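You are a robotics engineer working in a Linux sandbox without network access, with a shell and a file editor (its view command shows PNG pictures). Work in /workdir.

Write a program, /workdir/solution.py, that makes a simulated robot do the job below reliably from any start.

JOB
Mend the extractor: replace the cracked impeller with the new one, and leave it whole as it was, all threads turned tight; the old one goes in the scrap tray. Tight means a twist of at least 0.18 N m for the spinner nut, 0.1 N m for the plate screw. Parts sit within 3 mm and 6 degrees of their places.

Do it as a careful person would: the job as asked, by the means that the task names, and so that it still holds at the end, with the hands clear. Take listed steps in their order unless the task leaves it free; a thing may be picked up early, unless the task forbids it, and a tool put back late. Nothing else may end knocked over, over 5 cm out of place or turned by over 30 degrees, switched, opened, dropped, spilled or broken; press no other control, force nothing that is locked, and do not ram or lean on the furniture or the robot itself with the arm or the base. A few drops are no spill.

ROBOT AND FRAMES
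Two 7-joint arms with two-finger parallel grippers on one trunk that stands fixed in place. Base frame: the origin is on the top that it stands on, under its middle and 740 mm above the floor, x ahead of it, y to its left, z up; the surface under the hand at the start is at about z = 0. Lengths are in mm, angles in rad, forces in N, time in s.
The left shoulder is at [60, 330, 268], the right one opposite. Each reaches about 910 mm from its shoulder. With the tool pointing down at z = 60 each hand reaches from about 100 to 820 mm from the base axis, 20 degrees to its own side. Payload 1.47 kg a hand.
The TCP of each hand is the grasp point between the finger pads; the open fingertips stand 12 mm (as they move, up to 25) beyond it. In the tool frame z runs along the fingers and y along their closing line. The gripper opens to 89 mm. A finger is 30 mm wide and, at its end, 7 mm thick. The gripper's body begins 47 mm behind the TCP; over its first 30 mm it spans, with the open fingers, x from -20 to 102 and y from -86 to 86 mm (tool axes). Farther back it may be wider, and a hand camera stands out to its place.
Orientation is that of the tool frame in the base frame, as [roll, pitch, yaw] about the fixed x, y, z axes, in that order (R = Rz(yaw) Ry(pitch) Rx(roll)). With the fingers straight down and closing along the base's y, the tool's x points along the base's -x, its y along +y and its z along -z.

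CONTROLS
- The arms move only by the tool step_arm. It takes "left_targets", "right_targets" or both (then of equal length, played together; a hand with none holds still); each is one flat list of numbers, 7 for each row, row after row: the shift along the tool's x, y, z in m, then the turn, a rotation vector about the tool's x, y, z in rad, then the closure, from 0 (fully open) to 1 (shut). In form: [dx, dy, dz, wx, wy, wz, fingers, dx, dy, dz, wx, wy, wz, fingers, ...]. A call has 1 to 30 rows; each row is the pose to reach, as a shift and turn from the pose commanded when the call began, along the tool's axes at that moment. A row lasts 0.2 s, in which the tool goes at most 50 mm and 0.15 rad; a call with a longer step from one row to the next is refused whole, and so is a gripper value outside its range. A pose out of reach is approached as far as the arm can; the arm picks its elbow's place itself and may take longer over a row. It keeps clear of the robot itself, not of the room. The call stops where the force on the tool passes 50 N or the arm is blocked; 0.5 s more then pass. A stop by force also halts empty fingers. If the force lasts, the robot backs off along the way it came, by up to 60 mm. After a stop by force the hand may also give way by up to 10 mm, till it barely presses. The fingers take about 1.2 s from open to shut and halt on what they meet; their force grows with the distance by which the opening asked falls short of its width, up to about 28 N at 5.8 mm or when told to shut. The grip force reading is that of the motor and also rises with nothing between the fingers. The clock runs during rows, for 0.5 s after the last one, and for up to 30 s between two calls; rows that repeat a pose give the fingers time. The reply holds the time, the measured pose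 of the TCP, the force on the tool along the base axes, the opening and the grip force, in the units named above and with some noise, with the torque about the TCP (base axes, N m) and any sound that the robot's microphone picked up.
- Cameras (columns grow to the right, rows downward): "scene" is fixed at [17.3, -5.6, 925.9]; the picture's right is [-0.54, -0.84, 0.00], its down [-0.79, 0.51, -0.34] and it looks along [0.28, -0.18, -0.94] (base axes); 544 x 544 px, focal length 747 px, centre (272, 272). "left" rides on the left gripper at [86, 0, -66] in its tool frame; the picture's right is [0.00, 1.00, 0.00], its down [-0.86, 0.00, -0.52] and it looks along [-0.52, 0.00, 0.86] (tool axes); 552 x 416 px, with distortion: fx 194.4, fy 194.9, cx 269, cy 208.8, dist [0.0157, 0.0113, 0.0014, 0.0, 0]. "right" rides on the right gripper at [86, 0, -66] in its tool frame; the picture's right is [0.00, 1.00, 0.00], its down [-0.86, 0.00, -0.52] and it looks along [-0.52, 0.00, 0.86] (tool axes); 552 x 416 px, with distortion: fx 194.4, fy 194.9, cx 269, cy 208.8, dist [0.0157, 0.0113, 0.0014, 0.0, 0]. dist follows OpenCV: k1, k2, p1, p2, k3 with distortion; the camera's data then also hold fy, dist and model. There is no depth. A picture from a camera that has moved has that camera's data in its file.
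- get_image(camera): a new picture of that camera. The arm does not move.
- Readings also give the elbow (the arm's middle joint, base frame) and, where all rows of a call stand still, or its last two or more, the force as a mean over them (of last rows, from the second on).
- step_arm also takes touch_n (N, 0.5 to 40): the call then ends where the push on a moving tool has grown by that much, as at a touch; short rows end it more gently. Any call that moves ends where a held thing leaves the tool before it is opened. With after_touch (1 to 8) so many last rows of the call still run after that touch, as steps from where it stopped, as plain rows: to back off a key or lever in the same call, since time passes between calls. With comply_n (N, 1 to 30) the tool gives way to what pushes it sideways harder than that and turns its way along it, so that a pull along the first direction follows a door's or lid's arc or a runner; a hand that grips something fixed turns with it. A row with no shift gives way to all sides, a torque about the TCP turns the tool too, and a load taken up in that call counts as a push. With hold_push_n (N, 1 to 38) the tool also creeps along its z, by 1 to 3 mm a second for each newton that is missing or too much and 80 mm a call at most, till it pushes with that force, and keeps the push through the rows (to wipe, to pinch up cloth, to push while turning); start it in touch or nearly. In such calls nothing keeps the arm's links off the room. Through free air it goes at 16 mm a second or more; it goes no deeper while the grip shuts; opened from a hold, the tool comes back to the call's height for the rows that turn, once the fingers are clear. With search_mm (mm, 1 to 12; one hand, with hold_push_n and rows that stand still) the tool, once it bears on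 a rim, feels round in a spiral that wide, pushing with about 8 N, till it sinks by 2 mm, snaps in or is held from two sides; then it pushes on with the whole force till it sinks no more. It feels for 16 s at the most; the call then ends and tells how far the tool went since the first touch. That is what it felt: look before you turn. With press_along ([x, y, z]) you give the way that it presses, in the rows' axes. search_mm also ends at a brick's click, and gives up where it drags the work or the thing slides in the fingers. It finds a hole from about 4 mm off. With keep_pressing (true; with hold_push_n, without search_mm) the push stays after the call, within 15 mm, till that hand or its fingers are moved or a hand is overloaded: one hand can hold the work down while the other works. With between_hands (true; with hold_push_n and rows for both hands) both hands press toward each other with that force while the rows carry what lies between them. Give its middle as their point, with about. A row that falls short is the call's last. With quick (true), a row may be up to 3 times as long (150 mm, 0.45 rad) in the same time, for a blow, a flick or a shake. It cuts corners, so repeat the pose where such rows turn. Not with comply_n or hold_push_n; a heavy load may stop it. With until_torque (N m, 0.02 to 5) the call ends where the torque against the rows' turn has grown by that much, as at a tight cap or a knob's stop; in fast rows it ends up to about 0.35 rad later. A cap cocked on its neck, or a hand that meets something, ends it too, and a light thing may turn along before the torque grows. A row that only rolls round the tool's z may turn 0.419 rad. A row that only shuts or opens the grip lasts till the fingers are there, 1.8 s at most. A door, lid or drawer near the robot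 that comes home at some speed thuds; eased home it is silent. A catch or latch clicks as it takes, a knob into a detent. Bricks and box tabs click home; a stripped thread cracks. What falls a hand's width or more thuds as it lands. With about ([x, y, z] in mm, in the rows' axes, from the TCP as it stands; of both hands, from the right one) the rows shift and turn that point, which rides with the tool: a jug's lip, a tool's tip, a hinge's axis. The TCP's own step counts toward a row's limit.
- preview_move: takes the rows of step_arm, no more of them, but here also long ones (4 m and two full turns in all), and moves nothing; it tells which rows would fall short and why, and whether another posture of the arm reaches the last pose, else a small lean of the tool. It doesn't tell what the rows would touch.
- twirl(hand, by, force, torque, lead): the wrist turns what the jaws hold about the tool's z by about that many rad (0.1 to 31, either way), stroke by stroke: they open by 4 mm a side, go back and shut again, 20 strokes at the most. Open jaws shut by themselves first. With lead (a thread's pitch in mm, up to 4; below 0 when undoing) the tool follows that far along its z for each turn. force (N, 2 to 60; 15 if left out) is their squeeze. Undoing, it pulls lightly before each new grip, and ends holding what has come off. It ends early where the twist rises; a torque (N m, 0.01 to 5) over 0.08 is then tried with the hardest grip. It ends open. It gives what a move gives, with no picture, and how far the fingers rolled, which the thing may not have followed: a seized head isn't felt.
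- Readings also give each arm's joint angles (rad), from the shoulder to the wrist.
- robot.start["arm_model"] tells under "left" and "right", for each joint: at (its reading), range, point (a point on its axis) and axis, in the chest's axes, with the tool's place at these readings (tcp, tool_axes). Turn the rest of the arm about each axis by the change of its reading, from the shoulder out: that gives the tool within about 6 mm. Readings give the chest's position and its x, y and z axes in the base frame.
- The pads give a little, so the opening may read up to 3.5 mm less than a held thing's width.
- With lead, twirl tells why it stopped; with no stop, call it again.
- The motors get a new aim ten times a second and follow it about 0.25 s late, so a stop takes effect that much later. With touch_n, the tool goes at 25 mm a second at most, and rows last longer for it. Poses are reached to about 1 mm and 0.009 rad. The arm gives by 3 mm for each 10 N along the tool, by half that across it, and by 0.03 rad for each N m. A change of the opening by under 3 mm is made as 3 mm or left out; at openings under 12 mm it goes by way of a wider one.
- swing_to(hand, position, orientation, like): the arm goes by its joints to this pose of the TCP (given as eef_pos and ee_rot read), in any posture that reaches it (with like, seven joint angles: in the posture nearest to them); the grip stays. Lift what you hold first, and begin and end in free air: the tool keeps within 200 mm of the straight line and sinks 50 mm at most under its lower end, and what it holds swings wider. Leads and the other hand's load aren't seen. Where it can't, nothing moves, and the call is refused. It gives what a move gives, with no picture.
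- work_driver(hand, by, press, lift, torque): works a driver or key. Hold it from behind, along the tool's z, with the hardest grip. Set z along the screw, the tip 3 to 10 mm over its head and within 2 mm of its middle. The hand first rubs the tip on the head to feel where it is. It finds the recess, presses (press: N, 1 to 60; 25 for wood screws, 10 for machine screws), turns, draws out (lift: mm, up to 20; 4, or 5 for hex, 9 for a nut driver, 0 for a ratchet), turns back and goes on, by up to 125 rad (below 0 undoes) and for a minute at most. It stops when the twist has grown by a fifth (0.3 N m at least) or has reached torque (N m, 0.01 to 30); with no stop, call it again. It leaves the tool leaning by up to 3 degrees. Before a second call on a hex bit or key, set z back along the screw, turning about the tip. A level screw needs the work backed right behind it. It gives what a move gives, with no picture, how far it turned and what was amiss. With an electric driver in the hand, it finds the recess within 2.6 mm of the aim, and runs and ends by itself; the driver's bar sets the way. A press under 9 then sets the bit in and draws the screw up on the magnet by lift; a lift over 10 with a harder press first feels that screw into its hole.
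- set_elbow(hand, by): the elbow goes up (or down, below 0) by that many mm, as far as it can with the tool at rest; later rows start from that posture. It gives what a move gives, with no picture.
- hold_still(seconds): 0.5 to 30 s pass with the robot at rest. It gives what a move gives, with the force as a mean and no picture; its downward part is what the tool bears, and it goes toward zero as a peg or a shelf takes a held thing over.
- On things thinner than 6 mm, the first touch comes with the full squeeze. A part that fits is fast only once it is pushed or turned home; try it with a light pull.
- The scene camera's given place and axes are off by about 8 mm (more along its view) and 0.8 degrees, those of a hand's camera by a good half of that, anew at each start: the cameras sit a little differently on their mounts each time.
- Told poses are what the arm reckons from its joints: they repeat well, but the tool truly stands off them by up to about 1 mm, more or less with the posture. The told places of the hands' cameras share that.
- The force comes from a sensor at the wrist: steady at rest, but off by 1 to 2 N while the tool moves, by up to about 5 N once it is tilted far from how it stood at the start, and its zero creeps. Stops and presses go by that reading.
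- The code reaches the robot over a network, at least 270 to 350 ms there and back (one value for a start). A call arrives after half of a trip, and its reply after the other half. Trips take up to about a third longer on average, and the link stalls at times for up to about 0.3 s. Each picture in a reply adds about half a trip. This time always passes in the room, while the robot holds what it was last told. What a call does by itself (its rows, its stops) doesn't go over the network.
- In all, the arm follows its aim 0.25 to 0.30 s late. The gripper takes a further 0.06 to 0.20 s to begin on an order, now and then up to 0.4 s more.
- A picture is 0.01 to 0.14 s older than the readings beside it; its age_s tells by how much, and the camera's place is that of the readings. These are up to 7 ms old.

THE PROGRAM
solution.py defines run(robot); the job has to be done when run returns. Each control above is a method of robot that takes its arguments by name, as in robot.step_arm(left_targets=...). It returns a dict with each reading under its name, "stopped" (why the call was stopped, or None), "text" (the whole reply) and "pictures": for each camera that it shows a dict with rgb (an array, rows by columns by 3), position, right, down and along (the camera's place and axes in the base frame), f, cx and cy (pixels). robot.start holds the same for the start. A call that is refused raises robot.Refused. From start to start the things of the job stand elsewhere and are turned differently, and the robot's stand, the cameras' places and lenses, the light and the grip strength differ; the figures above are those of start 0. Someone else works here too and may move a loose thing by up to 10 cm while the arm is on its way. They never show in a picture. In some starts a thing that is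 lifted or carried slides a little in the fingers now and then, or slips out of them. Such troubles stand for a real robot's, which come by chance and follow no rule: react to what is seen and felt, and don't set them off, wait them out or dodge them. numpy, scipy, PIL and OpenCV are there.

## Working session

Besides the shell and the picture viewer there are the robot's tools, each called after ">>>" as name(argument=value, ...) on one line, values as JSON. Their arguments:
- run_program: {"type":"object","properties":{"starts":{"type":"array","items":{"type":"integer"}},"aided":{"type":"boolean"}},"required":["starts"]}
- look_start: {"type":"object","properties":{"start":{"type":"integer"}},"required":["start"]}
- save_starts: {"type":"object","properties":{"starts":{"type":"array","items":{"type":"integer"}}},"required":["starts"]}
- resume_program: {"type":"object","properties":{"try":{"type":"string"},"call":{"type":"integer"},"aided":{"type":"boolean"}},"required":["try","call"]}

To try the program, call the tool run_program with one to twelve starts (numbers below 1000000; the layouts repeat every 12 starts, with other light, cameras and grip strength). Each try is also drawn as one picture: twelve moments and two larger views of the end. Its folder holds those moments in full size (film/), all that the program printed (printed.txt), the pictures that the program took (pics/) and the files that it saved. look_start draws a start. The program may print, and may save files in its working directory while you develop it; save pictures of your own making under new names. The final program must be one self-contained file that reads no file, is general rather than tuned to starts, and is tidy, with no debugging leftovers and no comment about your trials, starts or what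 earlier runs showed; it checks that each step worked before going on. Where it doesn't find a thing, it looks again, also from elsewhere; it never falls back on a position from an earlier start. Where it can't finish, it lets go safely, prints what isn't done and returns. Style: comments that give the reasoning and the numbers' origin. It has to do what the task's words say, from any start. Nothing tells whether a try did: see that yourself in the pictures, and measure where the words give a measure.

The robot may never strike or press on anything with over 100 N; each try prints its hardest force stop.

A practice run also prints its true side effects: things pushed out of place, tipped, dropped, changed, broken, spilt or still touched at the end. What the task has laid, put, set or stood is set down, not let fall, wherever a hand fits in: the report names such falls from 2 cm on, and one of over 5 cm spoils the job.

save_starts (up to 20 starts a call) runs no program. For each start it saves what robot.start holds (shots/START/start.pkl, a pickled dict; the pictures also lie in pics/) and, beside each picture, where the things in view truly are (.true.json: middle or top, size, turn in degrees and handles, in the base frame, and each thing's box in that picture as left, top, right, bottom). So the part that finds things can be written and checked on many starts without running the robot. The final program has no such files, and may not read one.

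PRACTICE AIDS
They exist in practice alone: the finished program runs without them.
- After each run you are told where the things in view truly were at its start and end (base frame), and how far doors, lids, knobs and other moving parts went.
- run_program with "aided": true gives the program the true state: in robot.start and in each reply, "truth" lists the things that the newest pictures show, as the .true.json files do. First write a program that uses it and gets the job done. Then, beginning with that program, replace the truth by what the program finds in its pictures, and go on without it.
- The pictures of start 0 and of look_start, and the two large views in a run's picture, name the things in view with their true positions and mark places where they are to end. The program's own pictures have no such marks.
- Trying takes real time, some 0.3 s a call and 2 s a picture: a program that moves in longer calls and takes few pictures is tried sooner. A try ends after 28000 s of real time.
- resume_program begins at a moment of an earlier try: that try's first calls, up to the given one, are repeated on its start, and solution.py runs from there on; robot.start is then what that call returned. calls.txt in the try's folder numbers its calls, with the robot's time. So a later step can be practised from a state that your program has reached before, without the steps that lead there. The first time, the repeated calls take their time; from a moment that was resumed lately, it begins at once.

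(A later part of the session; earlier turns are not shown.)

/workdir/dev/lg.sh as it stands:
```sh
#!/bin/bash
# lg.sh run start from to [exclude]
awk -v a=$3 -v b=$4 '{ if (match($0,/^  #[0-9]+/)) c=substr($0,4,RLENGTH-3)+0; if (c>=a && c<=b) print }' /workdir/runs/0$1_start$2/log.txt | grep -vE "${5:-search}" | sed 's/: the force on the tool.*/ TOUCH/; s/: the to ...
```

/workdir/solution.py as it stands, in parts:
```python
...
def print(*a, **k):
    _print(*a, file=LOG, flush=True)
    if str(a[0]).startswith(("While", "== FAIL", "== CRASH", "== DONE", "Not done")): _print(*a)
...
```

```bash
cd /workdir && dev/lg.sh 39 76 628 712 "search|driver x1|align|housing x1|stand" | awk '/STEP 9/{f=1} f||1' | cut -c1-140
```

```text
#628 t1224 l wind n22 h9,u0.081 (287.1 -10.6 227.7 y-50.1 l-1.3,0.2) F[3. 0.5 0.1] Mz0.00 w29.4 row 2 TORQ
#629 t1225 l wind n3 h9 (285.3 -11.4 228.1 y-53.0 l-0.5,0.9) F[2.1 0.8 8.3] Mz0.03 w29.4 
#630 t1226 l twist n2 (285.2 -11.4 228.1 y-53.0 l-0.5,0.9) F[2. 0.8 8.2] Mz0.03 w29.4 
#631 t1228 l wind n22 h9,u0.081 (284.8 -11.4 228.0 y-57.8 l0.7,1.1) F[-2.1 0.1 2.2] Mz0.00 w29.4 row 3 TORQ
#632 t1229 l wind n3 h9 (284.8 -11.9 228.0 y-61.0 l0.0,1.2) F[-4.4 -0.9 8. ] Mz0.00 w29.4 
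#633 t1230 l twist n2 (284.8 -11.9 228.0 y-61.0 l0.0,1.2) F[-4.2 -1. 8.1] Mz0.00 w29.4 
#634 t1232 l wind n21 h9,u0.081 (286.8 -11.9 228.0 y-62.5 l-0.9,1.1) F[2.9 0.8 0.2] Mz0.03 w29.4 row 2 TORQ
#635 t1233 l wind n3 h9 (285.9 -11.7 227.9 y-65.5 l-0.8,1.0) F[3.7 0.5 7.4] Mz0.06 w29.4 
#636 t1234 l twist n2 (285.8 -11.7 227.9 y-65.6 l-0.8,1.0) F[3.7 0.6 7.2] Mz0.04 w29.4 
#637 t1235 l wind n20 h9,u0.081 (284.5 -12.0 228.0 y-67.8 l0.2,0.9) F[-1.8 0.1 2.2] Mz0.00 w29.4 row 2 TORQ
#638 t1237 l wind n3 h9 (285.7 -11.5 227.8 y-70.6 l-0.1,0.8) F[-3.1 -0.4 8.1] Mz0.02 w29.4 
#639 t1238 l twist n2 (285.8 -11.5 227.8 y-70.6 l-0.1,0.8) F[-3.2 -0.4 7.8] Mz0.01 w29.4 
#640 t1239 l wind n19 h9,u0.081 (287.6 -11.5 228.0 y-71.6 l-1.1,0.9) F[ 2.7 0. -0.1] Mz0.03 w29.4 row 2 TORQ
#641 t1240 l wind n3 h9 (285.4 -11.5 227.8 y-74.5 l0.1,0.9) F[ 2.3 -0.3 8.1] Mz0.04 w29.4 
#642 t1242 l twist n2 (285.4 -11.5 227.8 y-74.5 l0.1,0.9) F[ 2.3 -0.1 8.2] Mz0.03 w29.4 
#643 t1243 l wind n19 h9,u0.081 (284.3 -11.1 227.7 y-77.6 l0.8,1.0) F[-1.5 0.3 2.2] Mz-0.01 w29.4 row 2 TORQ
#644 t1244 l wind n3 h9 (284.3 -11.5 227.7 y-80.2 l0.5,0.9) F[-4.3 0. 8.3] Mz0.02 w29.4 
#645 t1246 l twist n2 (284.4 -11.5 227.7 y-80.2 l0.5,0.9) F[-4.1 0.3 8.2] Mz0.01 w29.4 
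#646 t1247 l wind n18 h9,u0.081 (285.2 -12.5 228.2 y-83.1 l-0.2,1.0) F[ 1.4 -1. 0.3] Mz0.01 w29.4 row 2 TORQ
#647 t1248 l wind n3 h9 (285.5 -11.6 227.7 y-85.9 l-0.1,0.9) F[ 0.8 -0.7 8.8] Mz0.04 w29.4 
#648 t1249 l twist n2 (285.5 -11.5 227.7 y-85.9 l-0.1,0.9) F[ 0.7 -0.7 8.6] Mz0.02 w29.4 
#649 t1251 l wind n17 h9,u0.081 (285.1 -10.3 227.8 y-89.4 l0.4,0.6) F[-0.7 1.8 3.1] Mz0.00 w29.4 row 2 TORQ
#650 t1252 l wind n3 h9 (285.7 -11.3 227.8 y-92.0 l0.4,0.3) F[-3. 2.1 8.9] Mz0.02 w29.4 
#651 t1253 l twist n2 (285.7 -11.4 227.8 y-92.0 l0.4,0.3) F[-2.9 1.8 8.8] Mz0.00 w29.4 
#652 t1255 l wind n16 h9,u0.081 (287.0 -12.8 227.8 y-96.3 l-0.1,0.8) F[ 1.7 -1. 0.6] Mz0.01 w29.4 row 3 TORQ
#653 t1256 l wind n3 h9 (286.4 -10.9 227.8 y-99.2 l-0.2,1.0) F[ 2.8 -1.1 8.4] Mz0.06 w29.4 
#654 t1257 l twist n2 (286.4 -10.9 227.8 y-99.2 l-0.2,0.9) F[ 2.7 -0.7 8.5] Mz0.04 w29.4 
#655 t1258 l wind n15 h9,u0.081 (285.0 -9.8 228.0 y-102.1 l0.3,0.3) F[-1.7 1.8 3.1] Mz0.00 w29.4 row 2 TORQ
#656 t1260 l wind n3 h9 (285.2 -10.0 228.0 y-104.6 l0.4,0.4) F[-3. 2.5 8.8] Mz0.00 w29.4 
#657 t1261 l twist n2 (285.2 -10.1 228.0 y-104.6 l0.5,0.5) F[-3. 2.4 8.7] Mz0.00 w29.4 
#658 t1262 l wind n14 h9,u0.081 (286.8 -10.1 228.2 y-106.3 l-0.1,1.0) F[ 1.7 -1.7 0. ] Mz0.01 w29.4 row 2 TORQ
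#659 t1264 l wind n3 h9 (286.3 -11.0 227.8 y-109.2 l-0.2,0.8) F[ 2.6 -0.5 8. ] Mz0.01 w29.4 
#660 t1265 l twist n2 (286.3 -11.0 227.8 y-109.2 l-0.3,0.8) F[ 2.2 -0.6 8.3] Mz0.02 w29.4 
#661 t1266 l wind n13 h9,u0.081 (284.8 -10.4 227.6 y-112.9 l0.5,0.3) F[-1.5 2.4 3.7] Mz0.02 w29.4 row 2 TORQ
#662 t1267 l wind n3 h9 (285.4 -10.4 227.9 y-115.3 l0.6,0.4) F[-3.1 2.8 9.3] Mz0.01 w29.4 
#663 t1269 l twist n2 (285.4 -10.4 227.9 y-115.3 l0.6,0.4) F[-3.1 2.8 9.5] Mz0.00 w29.4 
#664 t1270 l wind n13 h9,u0.081 (285.8 -11.0 227.7 y-119.8 l-0.2,0.9) F[ 2.3 -2.1 0.1] Mz0.01 w29.4 row 3 TORQ
#665 t1271 l wind n3 h9 (286.0 -10.5 227.6 y-122.6 l0.5,0.7) F[ 1.3 -1.3 8.9] Mz0.03 w29.4 
#666 t1273 l twist n2 (286.0 -10.5 227.6 y-122.6 l0.5,0.6) F[ 0.9 -1.1 8.8] Mz0.03 w29.4 
#667 t1274 l wind n12 h9,u0.081 (285.7 -9.3 227.8 y-126.2 l0.9,0.1) F[-1. 2.2 3.4] Mz0.00 w29.4 row 3 TORQ
#668 t1275 l wind n3 h9 (285.3 -10.3 227.9 y-128.9 l0.7,-0.2) F[-2.1 3.4 8.8] Mz0.01 w29.4 
#669 t1276 l twist n2 (285.3 -10.4 227.9 y-128.9 l0.6,-0.1) F[-2. 3.3 8.9] Mz0.00 w29.4 
#670 t1278 l wind n11 h9,u0.081 (285.2 -11.1 227.7 y-132.1 l0.4,0.6) F[ 1.4 -2.2 0.3] Mz0.01 w29.4 row 2 TORQ
#671 t1279 l wind n3 h9 (286.3 -11.1 227.7 y-134.8 l0.4,0.4) F[-0.2 -1.5 8.9] Mz0.04 w29.4 
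#672 t1280 l twist n2 (286.4 -11.0 227.7 y-134.8 l0.3,0.4) F[-0.1 -1.2 9.1] Mz0.04 w29.4 
#673 t1282 l wind n10 h9,u0.081 (286.2 -9.6 227.7 y-137.7 l0.8,-0.1) F[-0.8 2. 2.5] Mz0.00 w29.4 row 2 TORQ
#674 t1283 l wind n3 h9 (286.0 -9.8 227.7 y-140.5 l0.6,0.0) F[-2.3 4. 9.7] Mz0.01 w29.4 
#675 t1284 l twist n2 (286.0 -9.8 227.7 y-140.6 l0.7,-0.0) F[-2.2 3.9 9.5] Mz0.00 w29.4 
#676 t1285 l wind n9 h9,u0.081 (286.6 -11.8 227.9 y-143.3 l0.2,0.9) F[ 1. -1.9 0.1] Mz0.02 w29.4 row 2 TORQ
#677 t1287 l wind n3 h9 (286.0 -10.7 227.6 y-146.1 l0.0,1.1) F[ 0.8 -2.8 8.3] Mz0.06 w29.4 
#678 t1288 l twist n2 (286.0 -10.6 227.6 y-146.1 l-0.0,0.9) F[ 1.2 -2.6 8.1] Mz0.05 w29.4 
#679 t1289 l wind n8 h9,u0.081 (286.8 -8.7 227.7 y-148.5 l0.3,-0.1) F[-0.5 3.1 2.9] Mz-0.01 w29.4 row 2 TORQ
#680 t1290 l wind n3 h9 (285.8 -10.0 227.6 y-151.1 l0.2,-0.1) F[-0.2 4.4 8.2] Mz0.00 w29.4 
#681 t1292 l twist n2 (285.7 -10.1 227.6 y-151.2 l0.4,-0.0) F[-0.3 4.4 8.2] Mz0.00 w29.4 
#682 t1293 l wind n7 h9,u0.081 (285.5 -11.0 227.8 y-152.9 l0.4,0.6) F[-0.1 -1.6 1.1] Mz0.00 w29.4 row 2 TORQ
#683 t1294 l wind n3 h9 (286.9 -10.2 227.7 y-155.8 l0.6,0.6) F[-0.9 -1. 8.4] Mz0.02 w29.4 
#684 t1296 l twist n2 (287.1 -10.0 227.7 y-155.8 l0.5,0.6) F[-0.9 -0.8 8.6] Mz0.02 w29.4 
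#685 t1297 l wind n7 h9,u0.081 (288.2 -8.7 227.7 y-160.5 l0.0,-0.4) F[0.7 2.9 2.2] Mz-0.02 w29.4 row 3 TORQ
#686 t1298 l wind n3 h9 (286.0 -9.8 227.9 y-163.4 l0.5,0.0) F[0.7 4.9 9.3] Mz0.01 w29.4 
#687 t1299 l twist n2 (285.8 -9.9 227.9 y-163.4 l0.6,0.1) F[0.5 4.9 9.2] Mz0.00 w29.4 
#688 t1301 l wind n6 h9,u0.081 (284.8 -10.9 227.6 y-166.8 l0.6,0.6) F[-0.7 -1.4 0.9] Mz0.00 w29.4 row 3 TORQ
#689 t1302 l wind n3 h9 (287.1 -11.3 227.7 y-169.3 l0.6,0.2) F[-1.3 -0.9 6.7] Mz0.03 w29.4 
#690 t1303 l twist n2 (287.1 -11.1 227.7 y-169.4 l0.4,0.2) F[-0.7 -0.8 8.5] Mz0.03 w29.4 
#691 t1305 l wind n5 h9,u0.081 (288.1 -9.4 227.7 y-174.3 l-0.1,-0.4) F[1.9 2.3 1.7] Mz0.00 w29.4 row 3 TORQ
#692 t1306 l wind n3 h9 (287.4 -10.2 227.5 y-177.0 l0.4,-0.4) F[1.6 4.6 9. ] Mz0.02 w29.4 
#693 t1307 l twist n2 (287.3 -10.2 227.5 y-177.0 l0.4,-0.4) F[1.6 4.6 8.9] Mz0.02 w29.4 
#694 t1308 l wind n4 h9,u0.081 (286.3 -12.1 227.7 y-178.9 l0.8,0.5) F[-0.7 -2.3 0.5] Mz0.02 w29.4 row 2 TORQ
#695 t1310 l wind n3 h9 (287.3 -10.4 227.5 y-182.0 l0.5,-0.1) F[-1.6 -1.2 8.6] Mz0.02 w29.4 
#696 t1311 l twist n2 (287.4 -10.3 227.5 y-182.0 l0.5,-0.1) F[-1.2 -1.2 8.4] Mz0.02 w29.4 
#697 t1312 l wind n3 h9,u0.081 (287.9 -9.4 227.5 y-183.1 l-0.1,-0.5) F[1.7 1.6 1.4] Mz0.02 w29.4 row 2 TORQ
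#698 t1314 l wind n3 h9 (286.5 -10.2 227.6 y-186.1 l0.0,-0.6) F[2. 4.2 8.4] Mz0.08 w29.4 
#699 t1315 l twist n2 (286.4 -10.2 227.6 y-186.2 l0.0,-0.6) F[1.8 4.3 8.4] Mz0.07 w29.4 
#700 t1316 l wind n2 h9,u0.081 (285.2 -11.9 227.6 y-186.5 l0.4,0.2) F[-0.3 -2.2 0.4] Mz0.03 w29.4 row 2 TORQ
#701 t1317 l wind n3 h9 (286.8 -10.9 227.6 y-189.4 l0.2,0.3) F[-1.4 -3.4 7.5] Mz0.06 w29.4 
#702 t1319 l twist n2 (286.9 -10.8 227.6 y-189.4 l0.2,0.3) F[-1.1 -3.1 7.6] Mz0.04 w29.4 
#703 t1320 l wind n2 h9,u0.081 (287.4 -10.6 227.5 y-190.2 l0.3,0.3) F[0.4 0.4 1.2] Mz0.02 w29.4 row 2 TORQ
#704 t1321 l wind n3 h9 (287.4 -11.6 227.5 y-190.5 l0.3,-0.1) F[0.7 1. 8.7] Mz0.47 w29.4 
#705 t1322 l twist n2 (287.6 -11.2 227.5 y-190.6 l0.3,0.0) F[0. 0.4 8.5] Mz0.47 w29.4 
#706 t1324 l ease n2 (287.1 -11.1 227.5 y-190.4 l0.2,0.0) F[0. 1. 9.1] Mz0.07 w29.4 
#707 t1326 l turn_screw n6 (286.2 -9.8 232.6 y-190.6 l0.3,0.0) F[ 0.1 0.2 -0.3] Mz0.01 w29.4 
#708 t1328 l turn_screw n8 (286.3 -9.8 248.9 y-190.6 l0.3,0.0) F[ 0.3 0.4 -0.2] Mz0.01 w29.4 
#711 t1337 l travel n36 (286.4 -11.3 248.6 y78.3 l-0.0,-0.7) F[ 0.2 0.2 -0.2] Mz0.01 w29.4 
screws [([365.0, 80.0, 57.0], [48.0, 66.0], 0), ([282.0, -10.0, 51.0], [42.0, 60.0], 0)]
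```

```bash
cd /workdir && grep -nE "^== |^While" runs/039_start76/log.txt | tail -12; dev/lg.sh 39 76 490 628 "search|driver x1|align|housing x1|stand| twist " | cut -c1-130 | awk 'NR<75'
```

```text
277:== STEP 4 taking off the spinner nut at call 229 cpu 22
352:== STEP 5 putting the cracked impeller in the tray at call 300 cpu 23
378:== STEP 6 putting in the new impeller at call 318 cpu 23
404:== STEP 7 tightening the spinner nut at call 336 cpu 24
562:== STEP 8 putting on the plate at call 485 cpu 25
589:== STEP 9 tightening the plate screws at call 508 cpu 26
994:== STEP 10 snapping on the grille at call 881 cpu 30
995:While snapping on the grille: no hand can reach the grille.
999:While snapping on the grille: no hand can reach the grille.
1002:While snapping on the grille: no hand can reach the grille.
1005:While snapping on the grille: no hand can reach the grille.
1008:== FAILED snapping on the grille
#492 t960 l travel n29 (199.8 539.7 86.4 y84.9 l-0.2,-0.1) F[0.4 0.3 0.2] Mz0.00 w89.0 
screws [([246.0, 581.0, 9.0], [0.0, 18.0], 0), ([153.0, 502.0, 9.0], [0.0, 18.0], 0)]
fit[40] plate x1 (200.1 539.4 0.0 y220.1 l0.0,0.0) share 0.99 moved 0.6 err [-0.87 -1.56] dyaw 0.1 true z [0.0, 15.0] tilt 0
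fit[40] plate x1 (200.1 539.4 0.0 y220.1 l0.0,0.0) share 0.99 moved 0.6 err [-0.87 -1.56] dyaw 0.1 true z [0.0, 15.0] tilt 0
#495 t965 l fetch n14 t5 (200.3 540.3 20.3 y85.3 l-0.1,0.0) F[0. 0.5 0.5] Mz0.01 w89.0 
#496 t968 l grip n1 (200.3 540.0 20.5 y85.3 l-0.2,0.0) F[-0.2 0.1 0.9] Mz-0.04 w81.9 
#497 t970 l lift n10 t7 (200.5 540.0 44.4 y85.3 l-0.2,0.0) F[-0.2 0.1 -0.7] Mz0.01 w81.9 
#498 t972 l lift n5 (200.3 539.5 98.7 y85.3 l-0.2,0.0) F[ 0.1 0.3 -0.7] Mz0.01 w81.9 
#501 t985 l travel n48 (253.6 -61.1 97.1 y-75.4 l0.4,-0.0) F[ 0.2 0.4 -0.6] Mz0.01 w81.9 
screws [([224.0, -115.0, 76.0], [67.0, 85.0], 0), ([286.0, -10.0, 76.0], [67.0, 85.0], 0)]
fit[41] plate x1 (253.2 -62.8 75.3 y59.3 l0.2,-0.0) share 0.94 moved 2.2 err [-0.81 -0.76] dyaw 0.3 true z [77.0, 92.0] tilt 0
fit[41] plate x1 (252.5 -54.5 76.3 y59.3 l2.4,3.5) share 0.27 moved 1.0 err [-1.17 7.99] dyaw 0.3 true z [77.0, 92.0] tilt 0
fit[41] plate x1 (253.2 -62.8 75.2 y59.3 l0.3,-0.1) share 0.94 moved 4.7 err [-0.76 -0.82] dyaw 0.3 true z [77.0, 92.0] tilt 0
#506 t992 l lower n5 t3 (254.8 -59.7 72.4 y-75.0 l0.2,-0.1) F[-0.3 0.3 0.2] Mz-0.01 w81.9 row 5 TOUCH
#507 t993 l grip n1 (254.8 -59.7 72.3 y-75.0 l0.2,-0.1) F[0.1 0.3 0.7] Mz0.01 w89.0 
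#508 t995 l release n5 (255.1 -59.5 139.3 y-75.0 l0.2,0.1) F[0.2 0.2 0.4] Mz0.01 w89.0 
== STEP 9 tightening the plate screws at call 508 cpu 26
#510 t1000 l travel n20 (292.6 344.3 249.8 y31.6 l-0.1,-0.0) F[0.3 0.6 0.4] Mz0.00 w54.7 
screws [([224.0, -114.0, 57.0], [48.0, 66.0], 0), ([286.0, -9.0, 57.0], [48.0, 66.0], 0)]
#513 t1006 l fetch n14 t5 (293.2 342.9 184.0 y32.1 l-0.0,-0.1) F[0.4 0.2 0.4] Mz0.01 w54.7 
#514 t1008 l grip n1 (293.2 343.1 184.0 y32.1 l0.0,-0.1) F[0.1 0.4 0.8] Mz0.01 w29.4 
#515 t1011 l lift n10 t7 (293.0 343.3 208.5 y32.1 l0.0,-0.1) F[ 0.4 0.3 -0.1] Mz0.02 w29.4 
#516 t1013 l lift n6 (292.2 343.4 271.8 y32.1 l0.0,-0.1) F[ 0.2 0.2 -0.1] Mz0.01 w29.4 
#518 t1017 l travel n17 (284.3 -9.2 250.4 y78.5 l-0.2,0.2) F[ 0.2 0.1 -0.4] Mz0.01 w29.4 
screws [([224.0, -114.0, 57.0], [48.0, 66.0], 0), ([286.0, -9.0, 57.0], [48.0, 66.0], 0)]
screws [([224.0, -114.0, 57.0], [48.0, 66.0], 0), ([286.0, -9.0, 57.0], [48.0, 66.0], 0)]
#521 t1020 l gauge_driver n1 (300.8 -20.1 243.1 y78.4 l0.1,-0.2) F[ 0.4 0.3 -0.8] Mz0.00 w29.4 
#522 t1022 l lower n7 t3 (301.7 -19.9 228.1 y78.5 l0.1,-0.2) F[0.2 0.4 1.1] Mz0.01 w29.4 row 6 TOUCH
#523 t1023 l gauge_driver n4 h5 (302.0 -20.1 228.0 y78.5 l0.2,-0.2) F[-0.3 0.8 4.7] Mz0.01 w29.4 
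screws [([224.0, -114.0, 57.0], [48.0, 66.0], 0), ([286.0, -9.0, 57.0], [48.0, 66.0], 0)]
#525 t1025 l gauge_driver n3 (301.5 -19.2 241.9 y78.5 l0.1,-0.2) F[ 0.3 0.4 -0.2] Mz0.01 w29.4 
fit[45] screw x1 (285.5 -10.3 62.9 y0.0 l0.0,0.0) share 1.00 moved 0.4 err [-0.5 -1.26] dyaw 0.0 true z [48.0, 66.0] tilt 0
#528 t1030 l lower n3 t3 (286.2 -10.6 235.8 y78.4 l-0.1,-0.3) F[0.3 0.5 0.5] Mz0.02 w29.4 row 3 TOUCH
#529 t1031 l turn_screw n2 h7 (286.4 -10.6 235.8 y78.4 l-0.0,-0.3) F[-0.5 0.5 6.5] Mz0.01 w29.4 
#530 t1036 l wind n13 h9,u0.081 (285.9 -10.0 233.8 y-191.5 l0.7,-0.8) F[-0.8 2.4 8.2] Mz0.01 w29.4 
#531 t1038 l turn_screw n5 (286.5 -10.0 239.9 y-191.4 l0.4,-0.2) F[ 0.1 0.4 -0.2] Mz0.02 w29.4 
#532 t1042 l turn_screw n13 (285.8 -10.6 239.4 y78.2 l-0.2,-0.5) F[ 0.5 0.2 -0.5] Mz0.01 w29.4 
#533 t1043 l lower n3 t3 (286.0 -10.3 235.3 y78.2 l-0.2,-0.5) F[0.2 0.9 0.1] Mz0.01 w29.4 row 3 TOUCH
#534 t1044 l turn_screw n2 h7 (285.8 -10.7 234.0 y78.2 l-0.3,-0.8) F[0.2 1.9 4.2] Mz0.00 w29.4 
#535 t1049 l wind n13 h9,u0.081 (286.1 -9.7 233.0 y-191.5 l0.7,-0.5) F[-1.1 2.5 8.1] Mz0.03 w29.4 
#536 t1051 l turn_screw n5 (285.6 -10.0 237.8 y-191.5 l0.4,0.0) F[ 0.3 0.3 -0.6] Mz0.01 w29.4 
#537 t1054 l turn_screw n13 (285.9 -11.0 237.9 y78.4 l-0.2,-0.5) F[ 0.3 0.2 -0.3] Mz0.01 w29.4 
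#538 t1056 l lower n3 t3 (285.6 -10.5 235.1 y78.3 l-0.2,-0.6) F[0.2 0.5 0. ] Mz0.02 w29.4 row 3 TOUCH
#539 t1057 l turn_screw n2 h7 (286.0 -10.5 233.2 y78.3 l-0.1,-0.8) F[-0.5 1.5 4.7] Mz0.01 w29.4 
#540 t1061 l wind n13 h9,u0.081 (286.2 -10.3 232.2 y-191.4 l0.5,-0.5) F[-1.3 2.3 8. ] Mz0.03 w29.4 
#541 t1063 l turn_screw n5 (286.2 -9.6 237.1 y-191.4 l0.3,-0.0) F[ 0.3 0.6 -0.4] Mz0.00 w29.4 
#542 t1067 l turn_screw n13 (285.7 -10.4 237.1 y78.4 l-0.1,-0.7) F[ 0.2 0.2 -0.4] Mz0.01 w29.4 
#543 t1068 l lower n3 t3 (285.5 -10.7 232.3 y78.3 l-0.2,-0.8) F[-0.1 0.9 1.1] Mz0.02 w29.4 row 3 TOUCH
#544 t1069 l turn_screw n2 h7 (285.7 -11.0 232.2 y78.3 l-0.1,-0.9) F[-0.7 1.8 6.6] Mz0.02 w29.4 
#545 t1073 l wind n13 h9,u0.081 (286.1 -10.4 231.4 y-191.6 l0.6,-0.5) F[-0.8 2.5 7.7] Mz0.02 w29.4 
#546 t1075 l turn_screw n5 (285.9 -10.3 236.0 y-191.5 l0.5,-0.1) F[ 0.2 0.5 -0.2] Mz0.02 w29.4 
#547 t1078 l turn_screw n13 (285.8 -11.0 235.7 y78.5 l-0.2,-0.5) F[ 0.1 0.3 -0.3] Mz0.01 w29.4 
#548 t1080 l lower n3 t3 (285.7 -10.4 233.5 y78.4 l-0.2,-0.5) F[ 0. 0.4 -0.1] Mz0.01 w29.4 row 3 TOUCH
#549 t1081 l turn_screw n2 h7 (286.2 -11.2 231.5 y78.5 l0.0,-1.0) F[-0.9 2.3 6.2] Mz0.02 w29.4 
#550 t1085 l wind n13 h9,u0.081 (286.2 -10.1 230.5 y-191.1 l0.9,-0.6) F[-1.1 2.2 8.2] Mz0.02 w29.4 
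#551 t1087 l turn_screw n5 (286.0 -10.3 235.9 y-191.6 l0.6,-0.1) F[0.2 0.4 0. ] Mz0.01 w29.4 
#552 t1090 l turn_screw n13 (285.5 -10.5 236.0 y78.7 l-0.1,-0.6) F[ 0.2 0.3 -0.3] Mz0.01 w29.4 
#553 t1092 l lower n3 t3 (285.8 -10.4 232.3 y78.6 l-0.0,-0.7) F[0.1 1. 0.6] Mz0.03 w29.4 row 3 TOUCH
#554 t1093 l turn_screw n2 h7 (286.0 -10.4 230.7 y78.7 l-0.1,-0.8) F[0.2 2.1 2.3] Mz0.01 w29.4 
#556 t1103 l wind n41 h9,u0.081 (285.8 -10.3 229.8 y-191.3 l0.7,-0.5) F[-1.1 2.4 7.8] Mz0.03 w29.4 
#557 t1104 l turn_screw n5 (285.9 -10.3 234.9 y-191.3 l0.5,-0.1) F[ 0.2 0.2 -0.3] Mz0.01 w29.4 
#558 t1108 l turn_screw n13 (285.8 -11.0 234.6 y78.3 l-0.0,-0.5) F[ 0.3 0.4 -0.4] Mz0.01 w29.4 
#559 t1109 l lower n3 t3 (285.8 -10.7 231.2 y78.2 l-0.1,-0.8) F[ 0.4 1.3 -0.7] Mz0.01 w29.4 row 3 TOUCH
#560 t1111 l turn_screw n2 h7 (286.4 -11.0 231.1 y78.2 l0.0,-0.8) F[-0.3 1.7 5.8] Mz0.01 w29.4 
#562 t1121 l wind n41 h9,u0.081 (285.8 -10.1 228.9 y-191.4 l0.7,-0.5) F[-1.1 2.5 8.5] Mz0.03 w29.4 
#563 t1123 l turn_screw n5 (285.7 -10.4 234.2 y-191.4 l0.3,0.0) F[ 0.2 0.2 -0.7] Mz0.01 w29.4 
#564 t1126 l turn_screw n13 (285.4 -11.3 234.2 y78.6 l-0.1,-0.4) F[ 0.4 0.4 -0.5] Mz0.01 w29.4 
#565 t1127 l lower n3 t3 (286.1 -11.1 231.8 y78.5 l-0.2,-0.5) F[0.5 0.3 0. ] Mz0.01 w29.4 row 3 TOUCH
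#566 t1129 l turn_screw n2 h7 (286.5 -11.5 231.8 y78.5 l-0.1,-0.5) F[-0.7 1.1 7.6] Mz0.01 w29.4 
#567 t1135 l wiggle n26 h4 (286.2 -11.3 229.0 y78.5 l-0.2,-0.7) F[0.2 0.2 2.8] Mz0.01 w29.4 
#569 t1145 l wind n41 h9,u0.081 (286.2 -10.5 227.9 y-191.5 l0.6,-0.6) F[-1. 2.3 8.9] Mz0.01 w29.4 
#570 t1146 l turn_screw n5 (286.4 -10.3 234.0 y-191.5 l0.4,-0.1) F[ 0.2 0.3 -0.4] Mz0.02 w29.4 
#571 t1150 l turn_screw n13 (286.4 -10.6 233.6 y78.4 l-0.2,-0.7) F[ 0.3 0.6 -0.2] Mz0.02 w29.4 
#572 t1152 l lower n3 t3 (286.2 -10.3 228.1 y78.3 l-0.1,-0.8) F[0.1 0.7 0.9] Mz0.00 w29.4 row 3 TOUCH
```

```bash
cd /workdir && dev/lg.sh 39 76 572 630 "search|driver x1|align|housing x1|stand" | cut -c1-120 | head -45; echo; dev/lg.sh 39 76 336 485 "search|align|stand|impel|screws" | grep -v " twist " | cut -c1-120 | awk 'NR<32 || NR>88'
```

```text
#572 t1152 l lower n3 t3 (286.2 -10.3 228.1 y78.3 l-0.1,-0.8) F[0.1 0.7 0.9] Mz0.00 w29.4 row 3 TOUCH
#573 t1153 l turn_screw n2 h7 (286.6 -10.8 228.1 y78.3 l-0.1,-0.9) F[-0.8 1.8 6.6] Mz0.01 w29.4 
#574 t1155 l wind n41 h9,u0.081 (285.3 -11.8 228.2 y57.8 l-0.5,-1.0) F[0.4 0.5 0.9] Mz0.01 w29.4 row 4 TORQ
#575 t1156 l wind n3 h9 (286.7 -10.6 228.0 y55.2 l-0.0,-0.6) F[-0.7 2.1 8.4] Mz0.07 w29.4 
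#576 t1157 l twist n2 (286.7 -10.6 228.0 y55.2 l-0.0,-0.6) F[-0.9 2.1 8.4] Mz0.06 w29.4 
#577 t1158 l wind n37 h9,u0.081 (285.8 -10.8 228.2 y49.1 l-0.4,-0.6) F[0.3 0.1 0.8] Mz0.01 w29.4 row 3 TORQ
#578 t1160 l wind n3 h9 (286.3 -10.8 228.3 y46.2 l-0.2,-0.6) F[-1.3 2.1 9.1] Mz0.03 w29.4 
#579 t1161 l twist n2 (286.3 -10.8 228.3 y46.2 l-0.2,-0.6) F[-1.2 2.1 8.6] Mz0.02 w29.4 
#580 t1162 l wind n36 h9,u0.081 (286.5 -9.9 228.3 y41.7 l-0.2,-0.3) F[0.2 0.5 0.8] Mz0.02 w29.4 row 3 TORQ
#581 t1164 l wind n3 h9 (285.8 -11.1 228.1 y38.6 l-0.6,-0.6) F[-0.5 2.1 8.3] Mz0.02 w29.4 
#582 t1165 l twist n2 (285.8 -11.1 228.1 y38.6 l-0.6,-0.6) F[-0.4 2.1 8.2] Mz0.02 w29.4 
#583 t1166 l wind n35 h9,u0.081 (285.5 -11.5 228.0 y33.9 l-0.5,-0.8) F[0.3 0.5 1. ] Mz0.00 w29.4 row 3 TORQ
#584 t1168 l wind n3 h9 (286.2 -11.3 228.1 y31.0 l-0.3,-0.6) F[-1.1 2.1 8.8] Mz0.04 w29.4 
#585 t1169 l twist n2 (286.2 -11.3 228.1 y31.0 l-0.3,-0.6) F[-1.5 2.3 8.6] Mz0.03 w29.4 
#586 t1170 l wind n34 h9,u0.081 (286.6 -10.4 228.2 y28.3 l-0.3,-0.3) F[0.2 0.5 0.9] Mz0.03 w29.4 row 2 TORQ
#587 t1172 l wind n3 h9 (285.6 -11.4 228.2 y25.8 l-0.6,-0.5) F[0.4 2. 7.6] Mz0.03 w29.4 
#588 t1173 l twist n2 (285.6 -11.4 228.2 y25.8 l-0.5,-0.6) F[0.3 1.7 7.7] Mz0.02 w29.4 
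#589 t1174 l wind n33 h9,u0.081 (285.2 -10.9 228.0 y23.6 l-0.7,-0.4) F[0.1 0.2 1.1] Mz0.01 w29.4 row 2 TORQ
#590 t1175 l wind n3 h9 (285.8 -11.6 228.1 y20.8 l-0.5,-0.6) F[-1.1 1.7 7.9] Mz0.04 w29.4 
#591 t1176 l twist n2 (285.8 -11.6 228.1 y20.8 l-0.5,-0.6) F[-0.9 1.8 7.9] Mz0.03 w29.4 
#592 t1178 l wind n32 h9,u0.081 (286.7 -10.8 228.1 y17.5 l-0.4,-0.2) F[0.6 0.1 0.6] Mz0.02 w29.4 row 2 TORQ
#593 t1179 l wind n3 h9 (285.8 -11.2 228.0 y14.7 l-0.7,-0.1) F[0.5 1.2 7.4] Mz0.02 w29.4 
#594 t1180 l twist n2 (285.8 -11.2 228.0 y14.7 l-0.7,-0.1) F[0.5 1. 7.5] Mz0.02 w29.4 
#595 t1182 l wind n31 h9,u0.081 (285.4 -11.6 228.0 y13.4 l-0.7,0.1) F[ 0.2 -0.7 0.8] Mz0.00 w29.4 row 2 TORQ
#596 t1183 l wind n3 h9 (286.1 -11.8 228.1 y10.6 l-0.5,-0.0) F[-0.2 0.1 7.1] Mz0.04 w29.4 
#597 t1184 l twist n2 (286.1 -11.8 228.1 y10.6 l-0.5,-0.0) F[-0.1 0.3 7.3] Mz0.03 w29.4 
#598 t1185 l wind n31 h9,u0.081 (285.7 -10.6 228.1 y6.2 l-1.3,-0.5) F[1.9 2. 1.4] Mz0.02 w29.4 row 3 TORQ
#599 t1187 l wind n3 h9 (286.7 -10.5 228.1 y3.5 l-0.4,-0.3) F[1.4 4.4 8.1] Mz0.04 w29.4 
#600 t1188 l twist n2 (286.6 -10.5 228.1 y3.5 l-0.4,-0.3) F[1.3 4.3 8.5] Mz0.03 w29.4 
#601 t1189 l wind n30 h9,u0.081 (285.6 -11.7 228.2 y-0.9 l0.0,0.4) F[-1. -1.2 0.2] Mz0.01 w29.4 row 3 TORQ
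#602 t1191 l wind n3 h9 (285.7 -11.8 228.2 y-3.7 l-0.4,0.3) F[-1.7 -1.6 8.7] Mz0.06 w29.4 
#603 t1192 l twist n2 (286.0 -11.8 228.2 y-3.7 l-0.4,0.2) F[-1.5 -1.4 8.8] Mz0.04 w29.4 
#604 t1193 l wind n29 h9,u0.081 (287.8 -10.4 228.2 y-6.4 l-1.0,-0.5) F[1.9 2.1 1.1] Mz0.01 w29.4 row 2 TORQ
#605 t1194 l wind n3 h9 (286.2 -10.2 228.1 y-9.2 l-0.9,-0.2) F[2.3 4.5 8.3] Mz0.04 w29.4 
#606 t1196 l twist n2 (286.1 -10.2 228.1 y-9.2 l-0.7,-0.3) F[2.2 4.5 8.4] Mz0.04 w29.4 
#607 t1197 l wind n28 h9,u0.081 (286.2 -10.2 228.1 y-14.3 l-0.1,0.8) F[-1. -1.5 0.5] Mz0.01 w29.4 row 3 TORQ
#608 t1199 l wind n3 h9 (286.0 -11.3 228.0 y-17.2 l-0.6,0.3) F[-1.8 -1.4 8.4] Mz0.03 w29.4 
#609 t1200 l twist n2 (286.1 -11.3 228.0 y-17.2 l-0.6,0.3) F[-1.8 -1.6 8.7] Mz0.02 w29.4 
#610 t1201 l wind n27 h9,u0.081 (286.4 -10.8 228.0 y-19.7 l-1.1,-0.0) F[0.8 1. 1.1] Mz0.02 w29.4 row 2 TORQ
#611 t1202 l wind n3 h9 (286.6 -10.8 228.0 y-22.7 l-1.0,-0.0) F[2.7 2.9 7.4] Mz0.05 w29.4 
#612 t1204 l twist n2 (286.6 -10.8 228.0 y-22.8 l-0.9,-0.0) F[2.5 2.8 7.2] Mz0.04 w29.4 
#613 t1205 l wind n26 h9,u0.081 (285.7 -12.0 228.0 y-25.9 l-0.4,0.6) F[-1. -1.2 0.5] Mz0.01 w29.4 row 2 TORQ
#614 t1206 l wind n3 h9 (285.4 -12.0 228.0 y-28.3 l-0.6,0.6) F[-2.3 -1.7 8.7] Mz0.03 w29.4 
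#615 t1208 l twist n2 (285.5 -12.0 228.0 y-28.4 l-0.6,0.6) F[-2.2 -1.6 8.5] Mz0.02 w29.4 
#616 t1209 l wind n25 h9,u0.081 (286.8 -11.1 227.9 y-30.4 l-1.2,0.3) F[2.4 1.4 0.5] Mz0.03 w29.4 row 2 TORQ

#336 t686 r release n5 (254.9 -63.6 118.4 y53.4 l7.5,10.5) F[ 0.8 -0.3 0. ] Mz-0.02 w37.8 
== STEP 7 tightening the spinner nut at call 336 cpu 24
#338 t690 r travel n10 (339.9 -219.7 95.5 y-7.1 l0.2,-0.1) F[ 0.4 -0.3 0.3] Mz0.01 w43.5 
fit[36] nut x1 (339.6 -220.3 0.0 y-7.2 l0.0,0.0) share 1.00 moved 1.1 err [ 0.63 -0.3 ] dyaw 0.0 true z [0.0, 20.0] tilt
fit[36] nut x1 (339.6 -220.3 0.0 y-7.2 l0.0,0.0) share 1.00 moved 1.9 err [ 0.63 -0.3 ] dyaw 0.0 true z [0.0, 20.0] tilt
#341 t695 r fetch n14 t5 (339.4 -220.5 29.5 y-7.0 l0.2,0.0) F[ 0.6 -0.7 0.4] Mz0.01 w43.5 
#342 t697 r grip n1 (339.6 -220.5 29.5 y-7.6 l0.2,0.0) F[ 0.6 -0.5 0.8] Mz0.01 w26.9 
#343 t700 r lift n10 t7 (339.7 -220.9 54.0 y-7.6 l0.2,0.0) F[ 0.3 -0.6 0.4] Mz0.00 w26.9 
#344 t702 r lift n5 (339.3 -220.9 108.2 y-7.6 l0.2,-0.1) F[ 0.5 -0.3 0. ] Mz0.00 w26.9 
#346 t708 r travel n27 (256.4 -62.3 107.7 y188.8 l-0.0,0.3) F[ 0.7 -0.3 0.4] Mz0.00 w26.9 
fit[37] housing x1 (257.3 -62.8 0.0 y53.0 l0.0,0.0) share 0.91 moved 1.3 err [2.7 0.43] dyaw 0.0 true z [0.0, 62.0] tilt
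fit[37] housing x1 (257.3 -62.8 0.0 y53.0 l0.0,0.0) share 0.91 moved 1.2 err [2.7 0.43] dyaw 0.0 true z [0.0, 62.0] tilt
fit[38] nut x1 (256.2 -62.4 77.7 y188.8 l-0.0,0.3) share 1.00 moved 0.2 err [1.22 0.67] dyaw 0.0 true z [78.0, 98.0] til
fit[38] nut x1 (256.4 -62.3 77.6 y188.8 l-0.0,0.3) share 1.00 moved 6.0 err [1.37 0.71] dyaw 0.0 true z [78.0, 98.0] til
fit[38] nut x1 (256.1 -62.4 77.8 y188.8 l-0.0,0.3) share 1.00 moved 5.7 err [1.07 0.64] dyaw 0.0 true z [78.0, 98.0] til
#352 t715 r lower n3 t3 (257.0 -62.5 83.8 y188.8 l-0.2,-0.3) F[ 0.8 -0.9 0.8] Mz0.00 w26.9 row 3 TOUCH
#353 t719 r start_nut n17 h4,u0.25 (257.0 -62.1 78.5 y-81.6 l0.1,-0.2) F[-1.9 0.4 4.1] Mz0.02 w26.9 
#354 t721 r nut_holds n5 (257.2 -63.8 78.8 y-81.3 l-0.0,-0.1) F[ 0.7 -1.5 -5.4] Mz-0.02 w26.9 
#355 t722 r nut_holds n1 (257.3 -63.3 78.8 y-81.2 l-0.0,-0.1) F[ 0. -1.8 -0.3] Mz0.00 w26.9 
#356 t724 r grip n1 (257.3 -63.3 78.8 y-81.2 l-0.0,-0.1) F[ 0.7 -0.4 0.5] Mz0.00 w40.3 
#357 t727 r regrip_nut n13 (257.2 -62.5 78.5 y188.6 l0.0,-0.1) F[ 0.4 -0.2 0.4] Mz0.00 w40.3 
#358 t729 r grip n1 (257.4 -63.0 78.4 y188.5 l-0.0,0.1) F[ 0.9 -0.1 0.4] Mz0.00 w26.9 
#359 t735 r wind n13 h10,u0.099 (257.3 -61.9 77.6 y-81.4 l0.1,0.0) F[-2.6 -3. 8.8] Mz0.02 w27.2 
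#360 t736 r put_on_nut n1 (257.3 -61.9 77.6 y-81.4 l0.0,0.0) F[-1.6 0.2 2.9] Mz0.00 w27.2 
#361 t738 r grip n1 (257.2 -62.9 75.9 y-81.4 l0.0,0.0) F[ 0.8 -0.2 0.4] Mz0.00 w40.3 
#362 t742 r regrip_nut n13 (257.0 -62.4 77.4 y188.6 l-0.1,0.2) F[ 0.8 -0.2 0.1] Mz-0.01 w40.3 
#363 t743 r grip n1 (257.0 -62.3 77.5 y188.4 l-0.1,0.2) F[0.7 0.5 0.3] Mz-0.01 w27.2 
#364 t747 r wind n13 h10,u0.099 (257.6 -62.4 76.5 y-81.6 l0.2,0.1) F[-2.2 -4.9 10.5] Mz0.01 w27.2 
#365 t748 r put_on_nut n1 (257.6 -62.4 76.5 y-81.6 l0.1,0.1) F[ 0.5 -0.4 0.8] Mz0.00 w26.9 
#366 t750 r grip n1 (257.6 -62.4 76.5 y-81.6 l0.1,0.1) F[ 0.7 -0.4 0.4] Mz0.00 w40.3 
#367 t753 r regrip_nut n13 (257.3 -62.9 77.4 y188.7 l0.2,-0.1) F[ 1.3 0.4 -0.4] Mz0.01 w40.3 
#473 t927 r wind n3 h10 (258.2 -61.9 70.0 y180.3 l-0.1,-0.2) F[ 0.9 -1.5 8.6] Mz0.37 w27.2 
#477 t932 r put_on_nut n5 h10 (258.2 -61.1 69.4 y171.7 l0.2,-0.3) F[ 0.1 -2.4 11.4] Mz0.27 w27.5 
#483 t940 r put_on_nut n1 (258.1 -61.2 69.3 y171.3 l0.3,-0.3) F[2.5 2.6 1.9] Mz0.11 w27.5 
#484 t941 r grip n1 (257.5 -63.0 67.6 y170.7 l0.2,-0.3) F[ 0.7 0. -0.3] Mz0.00 w43.5 
#485 t943 r release n5 (257.7 -63.6 133.9 y170.7 l0.2,-0.3) F[ 0.9 0.1 -0.5] Mz0.00 w43.5 
== STEP 8 putting on the plate at call 485 cpu 25
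```

```bash
cd /workdir && mkdir -p dev/probes && cat > dev/probes/base.py <<'E'
import numpy as np
from scipy.spatial.transform import Rotation as Ro
np.set_printoptions(precision=2, suppress=True, linewidth=200)
class P:
    def __init__(s, robot, n): s.r, s.n, s.last, s.g = robot, n, robot.start, 1.0; s.turned = 0; s.y = s.yaw()
    def R(s): return Ro.from_euler("xyz", s.last[s.n + "_ee_rot"]).as_matrix()
    def yaw(s): R = s.R(); return np.degrees(np.arctan2(R[1, 0], R[0, 0]))
    def go(s, rows, tag, **o):
        if "hold_push_n" in o: o["press_along"] = list(-s.R()[2])
        s.last = r = s.r.step_arm(**{s.n + "_targets": [float(x) for row in rows for x in [*row, s.g]]}, **o)
        y = s.yaw(); d = (y - s.y + 180) % 360 - 180; s.y = y; s.turned += d
        print("%-10s t%.0f" % (tag, r["clock"]), np.array(r[s.n + "_eef_pos"]), "d%.1f sum%.1f" % (d, s.turned), "F", np.array(r[s.n + "_ft_force"]), "M", np.array(r[s.n + "_moment"]), "w%.1f" % r[s.n + "_grip_width"],
              (r["stopped"] or "")[11:60], [x for x in r["text"].split("\n") if x.startswith("heard")] or "")
        return r["stopped"]
    def turn(s, a, step, rest=1, **o):
        n = int(np.ceil(abs(a) / step - 1e-6)); up = s.R()[2]
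        return s.go([[0, 0, 0, *(up * a * min(k, n) / n)] for k in range(1, n + 1 + rest)], "turn%.2f" % a + "".join(",%s%g" % (k[0], v) for k, v in o.items()), **o)
    def up(s, d, step=2, **o):
        n = int(np.ceil(abs(d) / step)); up = s.R()[2]
        return s.go([[*(up * d * k / n / 1000), 0, 0, 0] for k in range(1, n + 1)], "up%g" % d, **o)
    def wait(s, n=2, **o): return s.go([[0] * 6] * n, "wait", **o)
    def truth(s, names=("fan housing", "plate screw")):
        r = s.r.get_image(camera=s.n)
        print("   T", [(t["name"][-7:], t["centre"], t["yaw"], t["tilt"]) for t in r["truth"] if t["name"] in names and "centre" in t])
E
cat dev/probes/base.py - > solution.py <<'E'
def run(robot):
    p = P(robot, "left"); p.truth()
    for k in range(12):
        p.turn(-0.06, 0.06, 2, hold_push_n=9)
        if k % 2: p.truth()
    p.wait(5, hold_push_n=9)
    for u in (0.1, 0.15, 0.2, 0.3):
        p.turn(-0.3, 0.06, 2, hold_push_n=9, until_torque=u); p.truth()
    p.wait(5, hold_push_n=22)
    for k in range(4):
        p.turn(-0.06, 0.06, 2, hold_push_n=22)
        if k % 2: p.truth()
    p.wait(5, hold_push_n=22)
    for u in (0.15, 0.2, 0.3):
        p.turn(-0.3, 0.06, 2, hold_push_n=22, until_torque=u); p.truth()
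E
```

```text
(no output)
```

>>> resume_program(try="runs/039_start76", call=573, aided=true)

```text
start 76: the program ran to its end; ended at 1206 s after 42 calls; force stops 0; side effects: xf driver is still touched; picture: runs/040_start76/film.png
truly, at the start (base frame, mm): fan housing middle [241.0, -50.0, 31.0], turned 51.0 degrees; new impeller middle [10.0, -165.0, 17.0], turned -151.0 degrees; inlet plate middle [255.0, -61.0, 59.0], turned 51.0 degrees; spinner nut middle [255.0, -61.0, 52.0], turned 51.0 degrees; fan grille middle [255.0, -61.0, 73.0], turned 51.0 degrees; cracked impeller middle [255.0, -61.0, 29.0], turned 51.0 degrees; scrap tray top [126.0, 174.0, 4.0], turned 95.0 degrees; cross screwdriver middle [292.0, 350.0, 114.0], turned 117.0 degrees
truly, at the end (base frame, mm): fan housing middle [238.0, -48.0, 31.0], turned 62.0 degrees; new impeller middle [253.0, -56.0, 29.0], turned 160.0 degrees; inlet plate middle [253.0, -57.0, 59.0], turned 62.0 degrees; spinner nut middle [253.0, -56.0, 52.0], turned -104.0 degrees; plate screw middle [225.0, -110.0, 57.0], turned -79.0 degrees; plate screw middle [281.0, -2.0, 56.0], turned 126.0 degrees; fan grille middle [299.0, 160.0, 16.0], turned 93.0 degrees; cracked impeller middle [118.0, 155.0, 21.0], turned -45.0 degrees; scrap tray top [126.0, 174.0, 4.0], turned 95.0 degrees; cross screwdriver middle [294.0, -15.0, 158.0], turned 1.0 degrees; scrap tray middle [126.0, 174.0, 15.0], turned 95.0 degrees; screwdriver stand middle [299.0, 388.0, 43.0], turned 122.0 degrees
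.5 236.9] d-17.1 sum-58.5 F [-0.3  1.3  8.7] M [0.12 0.13 0.01] w30.1  
   T [('housing', [238.0, -48.0, 31.0], 62.0, 0), ('e screw', [225.0, -110.0, 57.0], -79.0, 0), ('e screw', [281.0, -2.0, 56.0], 126.0, 0)]
turn-0.30,h9,u0.15 t1181 [286.8 -11.7 236.9] d-17.1 sum-75.6 F [-0.2  1.   6.9] M [0.03 0.15 0.  ] w30.1  
   T [('housing', [238.0, -48.0, 31.0], 62.0, 0), ('e screw', [225.0, -110.0, 57.0], -79.0, 0), ('e screw', [281.0, -2.0, 56.0], 126.0, 0)]
turn-0.30,h9,u0.2 t1184 [287.1 -11.5 236.9] d-17.4 sum-93.0 F [-0.7  1.4  8.6] M [0.18 0.12 0.02] w30.1  
   T [('housing', [238.0, -48.0, 31.0], 62.0, 0), ('e screw', [225.0, -110.0, 57.0], -79.0, 0), ('e screw', [281.0, -2.0, 56.0], 126.0, 0)]
turn-0.30,h9,u0.3 t1187 [288.1 -11.3 237. ] d-17.0 sum-110.0 F [-0.1  1.8  8.7] M [0.2  0.13 0.01] w30.1  
   T [('housing', [238.0, -48.0, 31.0], 62.0, 0), ('e screw', [225.0, -110.0, 57.0], -79.0, 0), ('e screw', [281.0, -2.0, 56.0], 126.0, 0)]
wait       t1189 [289.1 -13.4 236.6] d0.0 sum-110.0 F [ 0.1  2.7 21. ] M [0.38 0.02 0.02] w30.1  
turn-0.06,h22 t1190 [288.9 -13.8 236.6] d-3.4 sum-113.4 F [ 0.   2.4 22.3] M [0.31 0.   0.03] w30.1  
turn-0.06,h22 t1192 [288.8 -13.7 236.7] d-3.8 sum-117.2 F [ 0.4  1.7 20.9] M [0.29 0.04 0.02] w30.1  
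   T [('housing', [238.0, -48.0, 31.0], 62.0, 0), ('e screw', [225.0, -110.0, 57.0], -79.0, 0)]
turn-0.06,h22 t1194 [289.3 -13.3 236.7] d-3.1 sum-120.3 F [ 0.1  1.9 21. ] M [0.23 0.11 0.02] w30.1  
turn-0.06,h22 t1195 [289.  -13.7 236.7] d-3.5 sum-123.8 F [ 0.5  1.5 22.3] M [ 0.21 -0.05  0.01] w30.1  
   T [('housing', [238.0, -48.0, 31.0], 62.0, 0), ('e screw', [225.0, -110.0, 57.0], -79.0, 0)]
wait       t1198 [289.8 -13.8 236.9] d-0.1 sum-123.9 F [-0.2  1.4 21.8] M [0.17 0.03 0.01] w30.1  
turn-0.30,h22,u0.15 t1200 [289.6 -14.3 236.9] d-17.1 sum-141.0 F [ 0.  1. 22.] M [0.11 0.07 0.02] w30.1  
   T [('housing', [238.0, -48.0, 31.0], 62.0, 0), ('e screw', [225.0, -110.0, 57.0], -79.0, 0), ('e screw', [281.0, -2.0, 56.0], 126.0, 0)]
turn-0.30,h22,u0.2 t1202 [289.6 -13.6 236.8] d-17.1 sum-158.1 F [ 0.3  0.8 21.5] M [-0.01 -0.02  0.02] w30.1  
   T [('housing', [238.0, -48.0, 31.0], 62.0, 0), ('e screw', [225.0, -110.0, 57.0], -79.0, 0), ('e screw', [281.0, -2.0, 56.0], 126.0, 0)]
turn-0.30,h22,u0.3 t1205 [289.7 -13.6 236.8] d-17.3 sum-175.4 F [ 0.5  0.6 19.5] M [ 0.02 -0.05  0.01] w30.1  
   T [('housing', [238.0, -48.0, 31.0], 62.0, 0), ('e screw', [225.0, -110.0, 57.0], -79.0, 0), ('e screw', [281.0, -2.0, 56.0], 126.0, 0)]
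```

```bash
cd /workdir; head -8 runs/040_start76/printed.txt | cut -c1-200; ls runs/040_start76; sed -n '570,575p' runs/039_start76/calls.txt | cut -c1-200
```

```text
   T [('housing', [238.0, -48.0, 31.0], 62.0, 0), ('e screw', [281.0, -2.0, 56.0], 126.0, 0)]
turn-0.06,h9 t1156 [287.  -11.1 237. ] d-3.5 sum-3.5 F [-0.3  0.7  7.7] M [0.04 0.23 0.02] w30.1  
turn-0.06,h9 t1158 [287.1 -11.2 237. ] d-3.2 sum-6.7 F [-0.8  1.   7.5] M [0.03 0.17 0.03] w30.1  
   T [('housing', [238.0, -48.0, 31.0], 62.0, 0), ('e screw', [281.0, -2.0, 56.0], 126.0, 0)]
turn-0.06,h9 t1160 [287.3 -11.6 237. ] d-3.6 sum-10.3 F [-0.5  1.3  9.3] M [0.13 0.2  0.01] w30.1  
turn-0.06,h9 t1161 [287.3 -11.7 236.8] d-3.5 sum-13.8 F [-0.4  0.9  7.6] M [0.08 0.2  0.01] w30.1  
   T [('housing', [238.0, -48.0, 31.0], 62.0, 0), ('e screw', [281.0, -2.0, 56.0], 126.0, 0)]
turn-0.06,h9 t1163 [287.  -12.2 236.8] d-3.4 sum-17.2 F [-0.3  1.6  9. ] M [0.15 0.2  0.02] w30.1  
calls.txt
film
film.png
pics
printed.txt
solution.py
570 1146.5 s step_arm
571 1150.0 s step_arm
572 1151.6 s step_arm
573 1152.9 s step_arm
574 1154.6 s step_arm
575 1156.0 s step_arm
```

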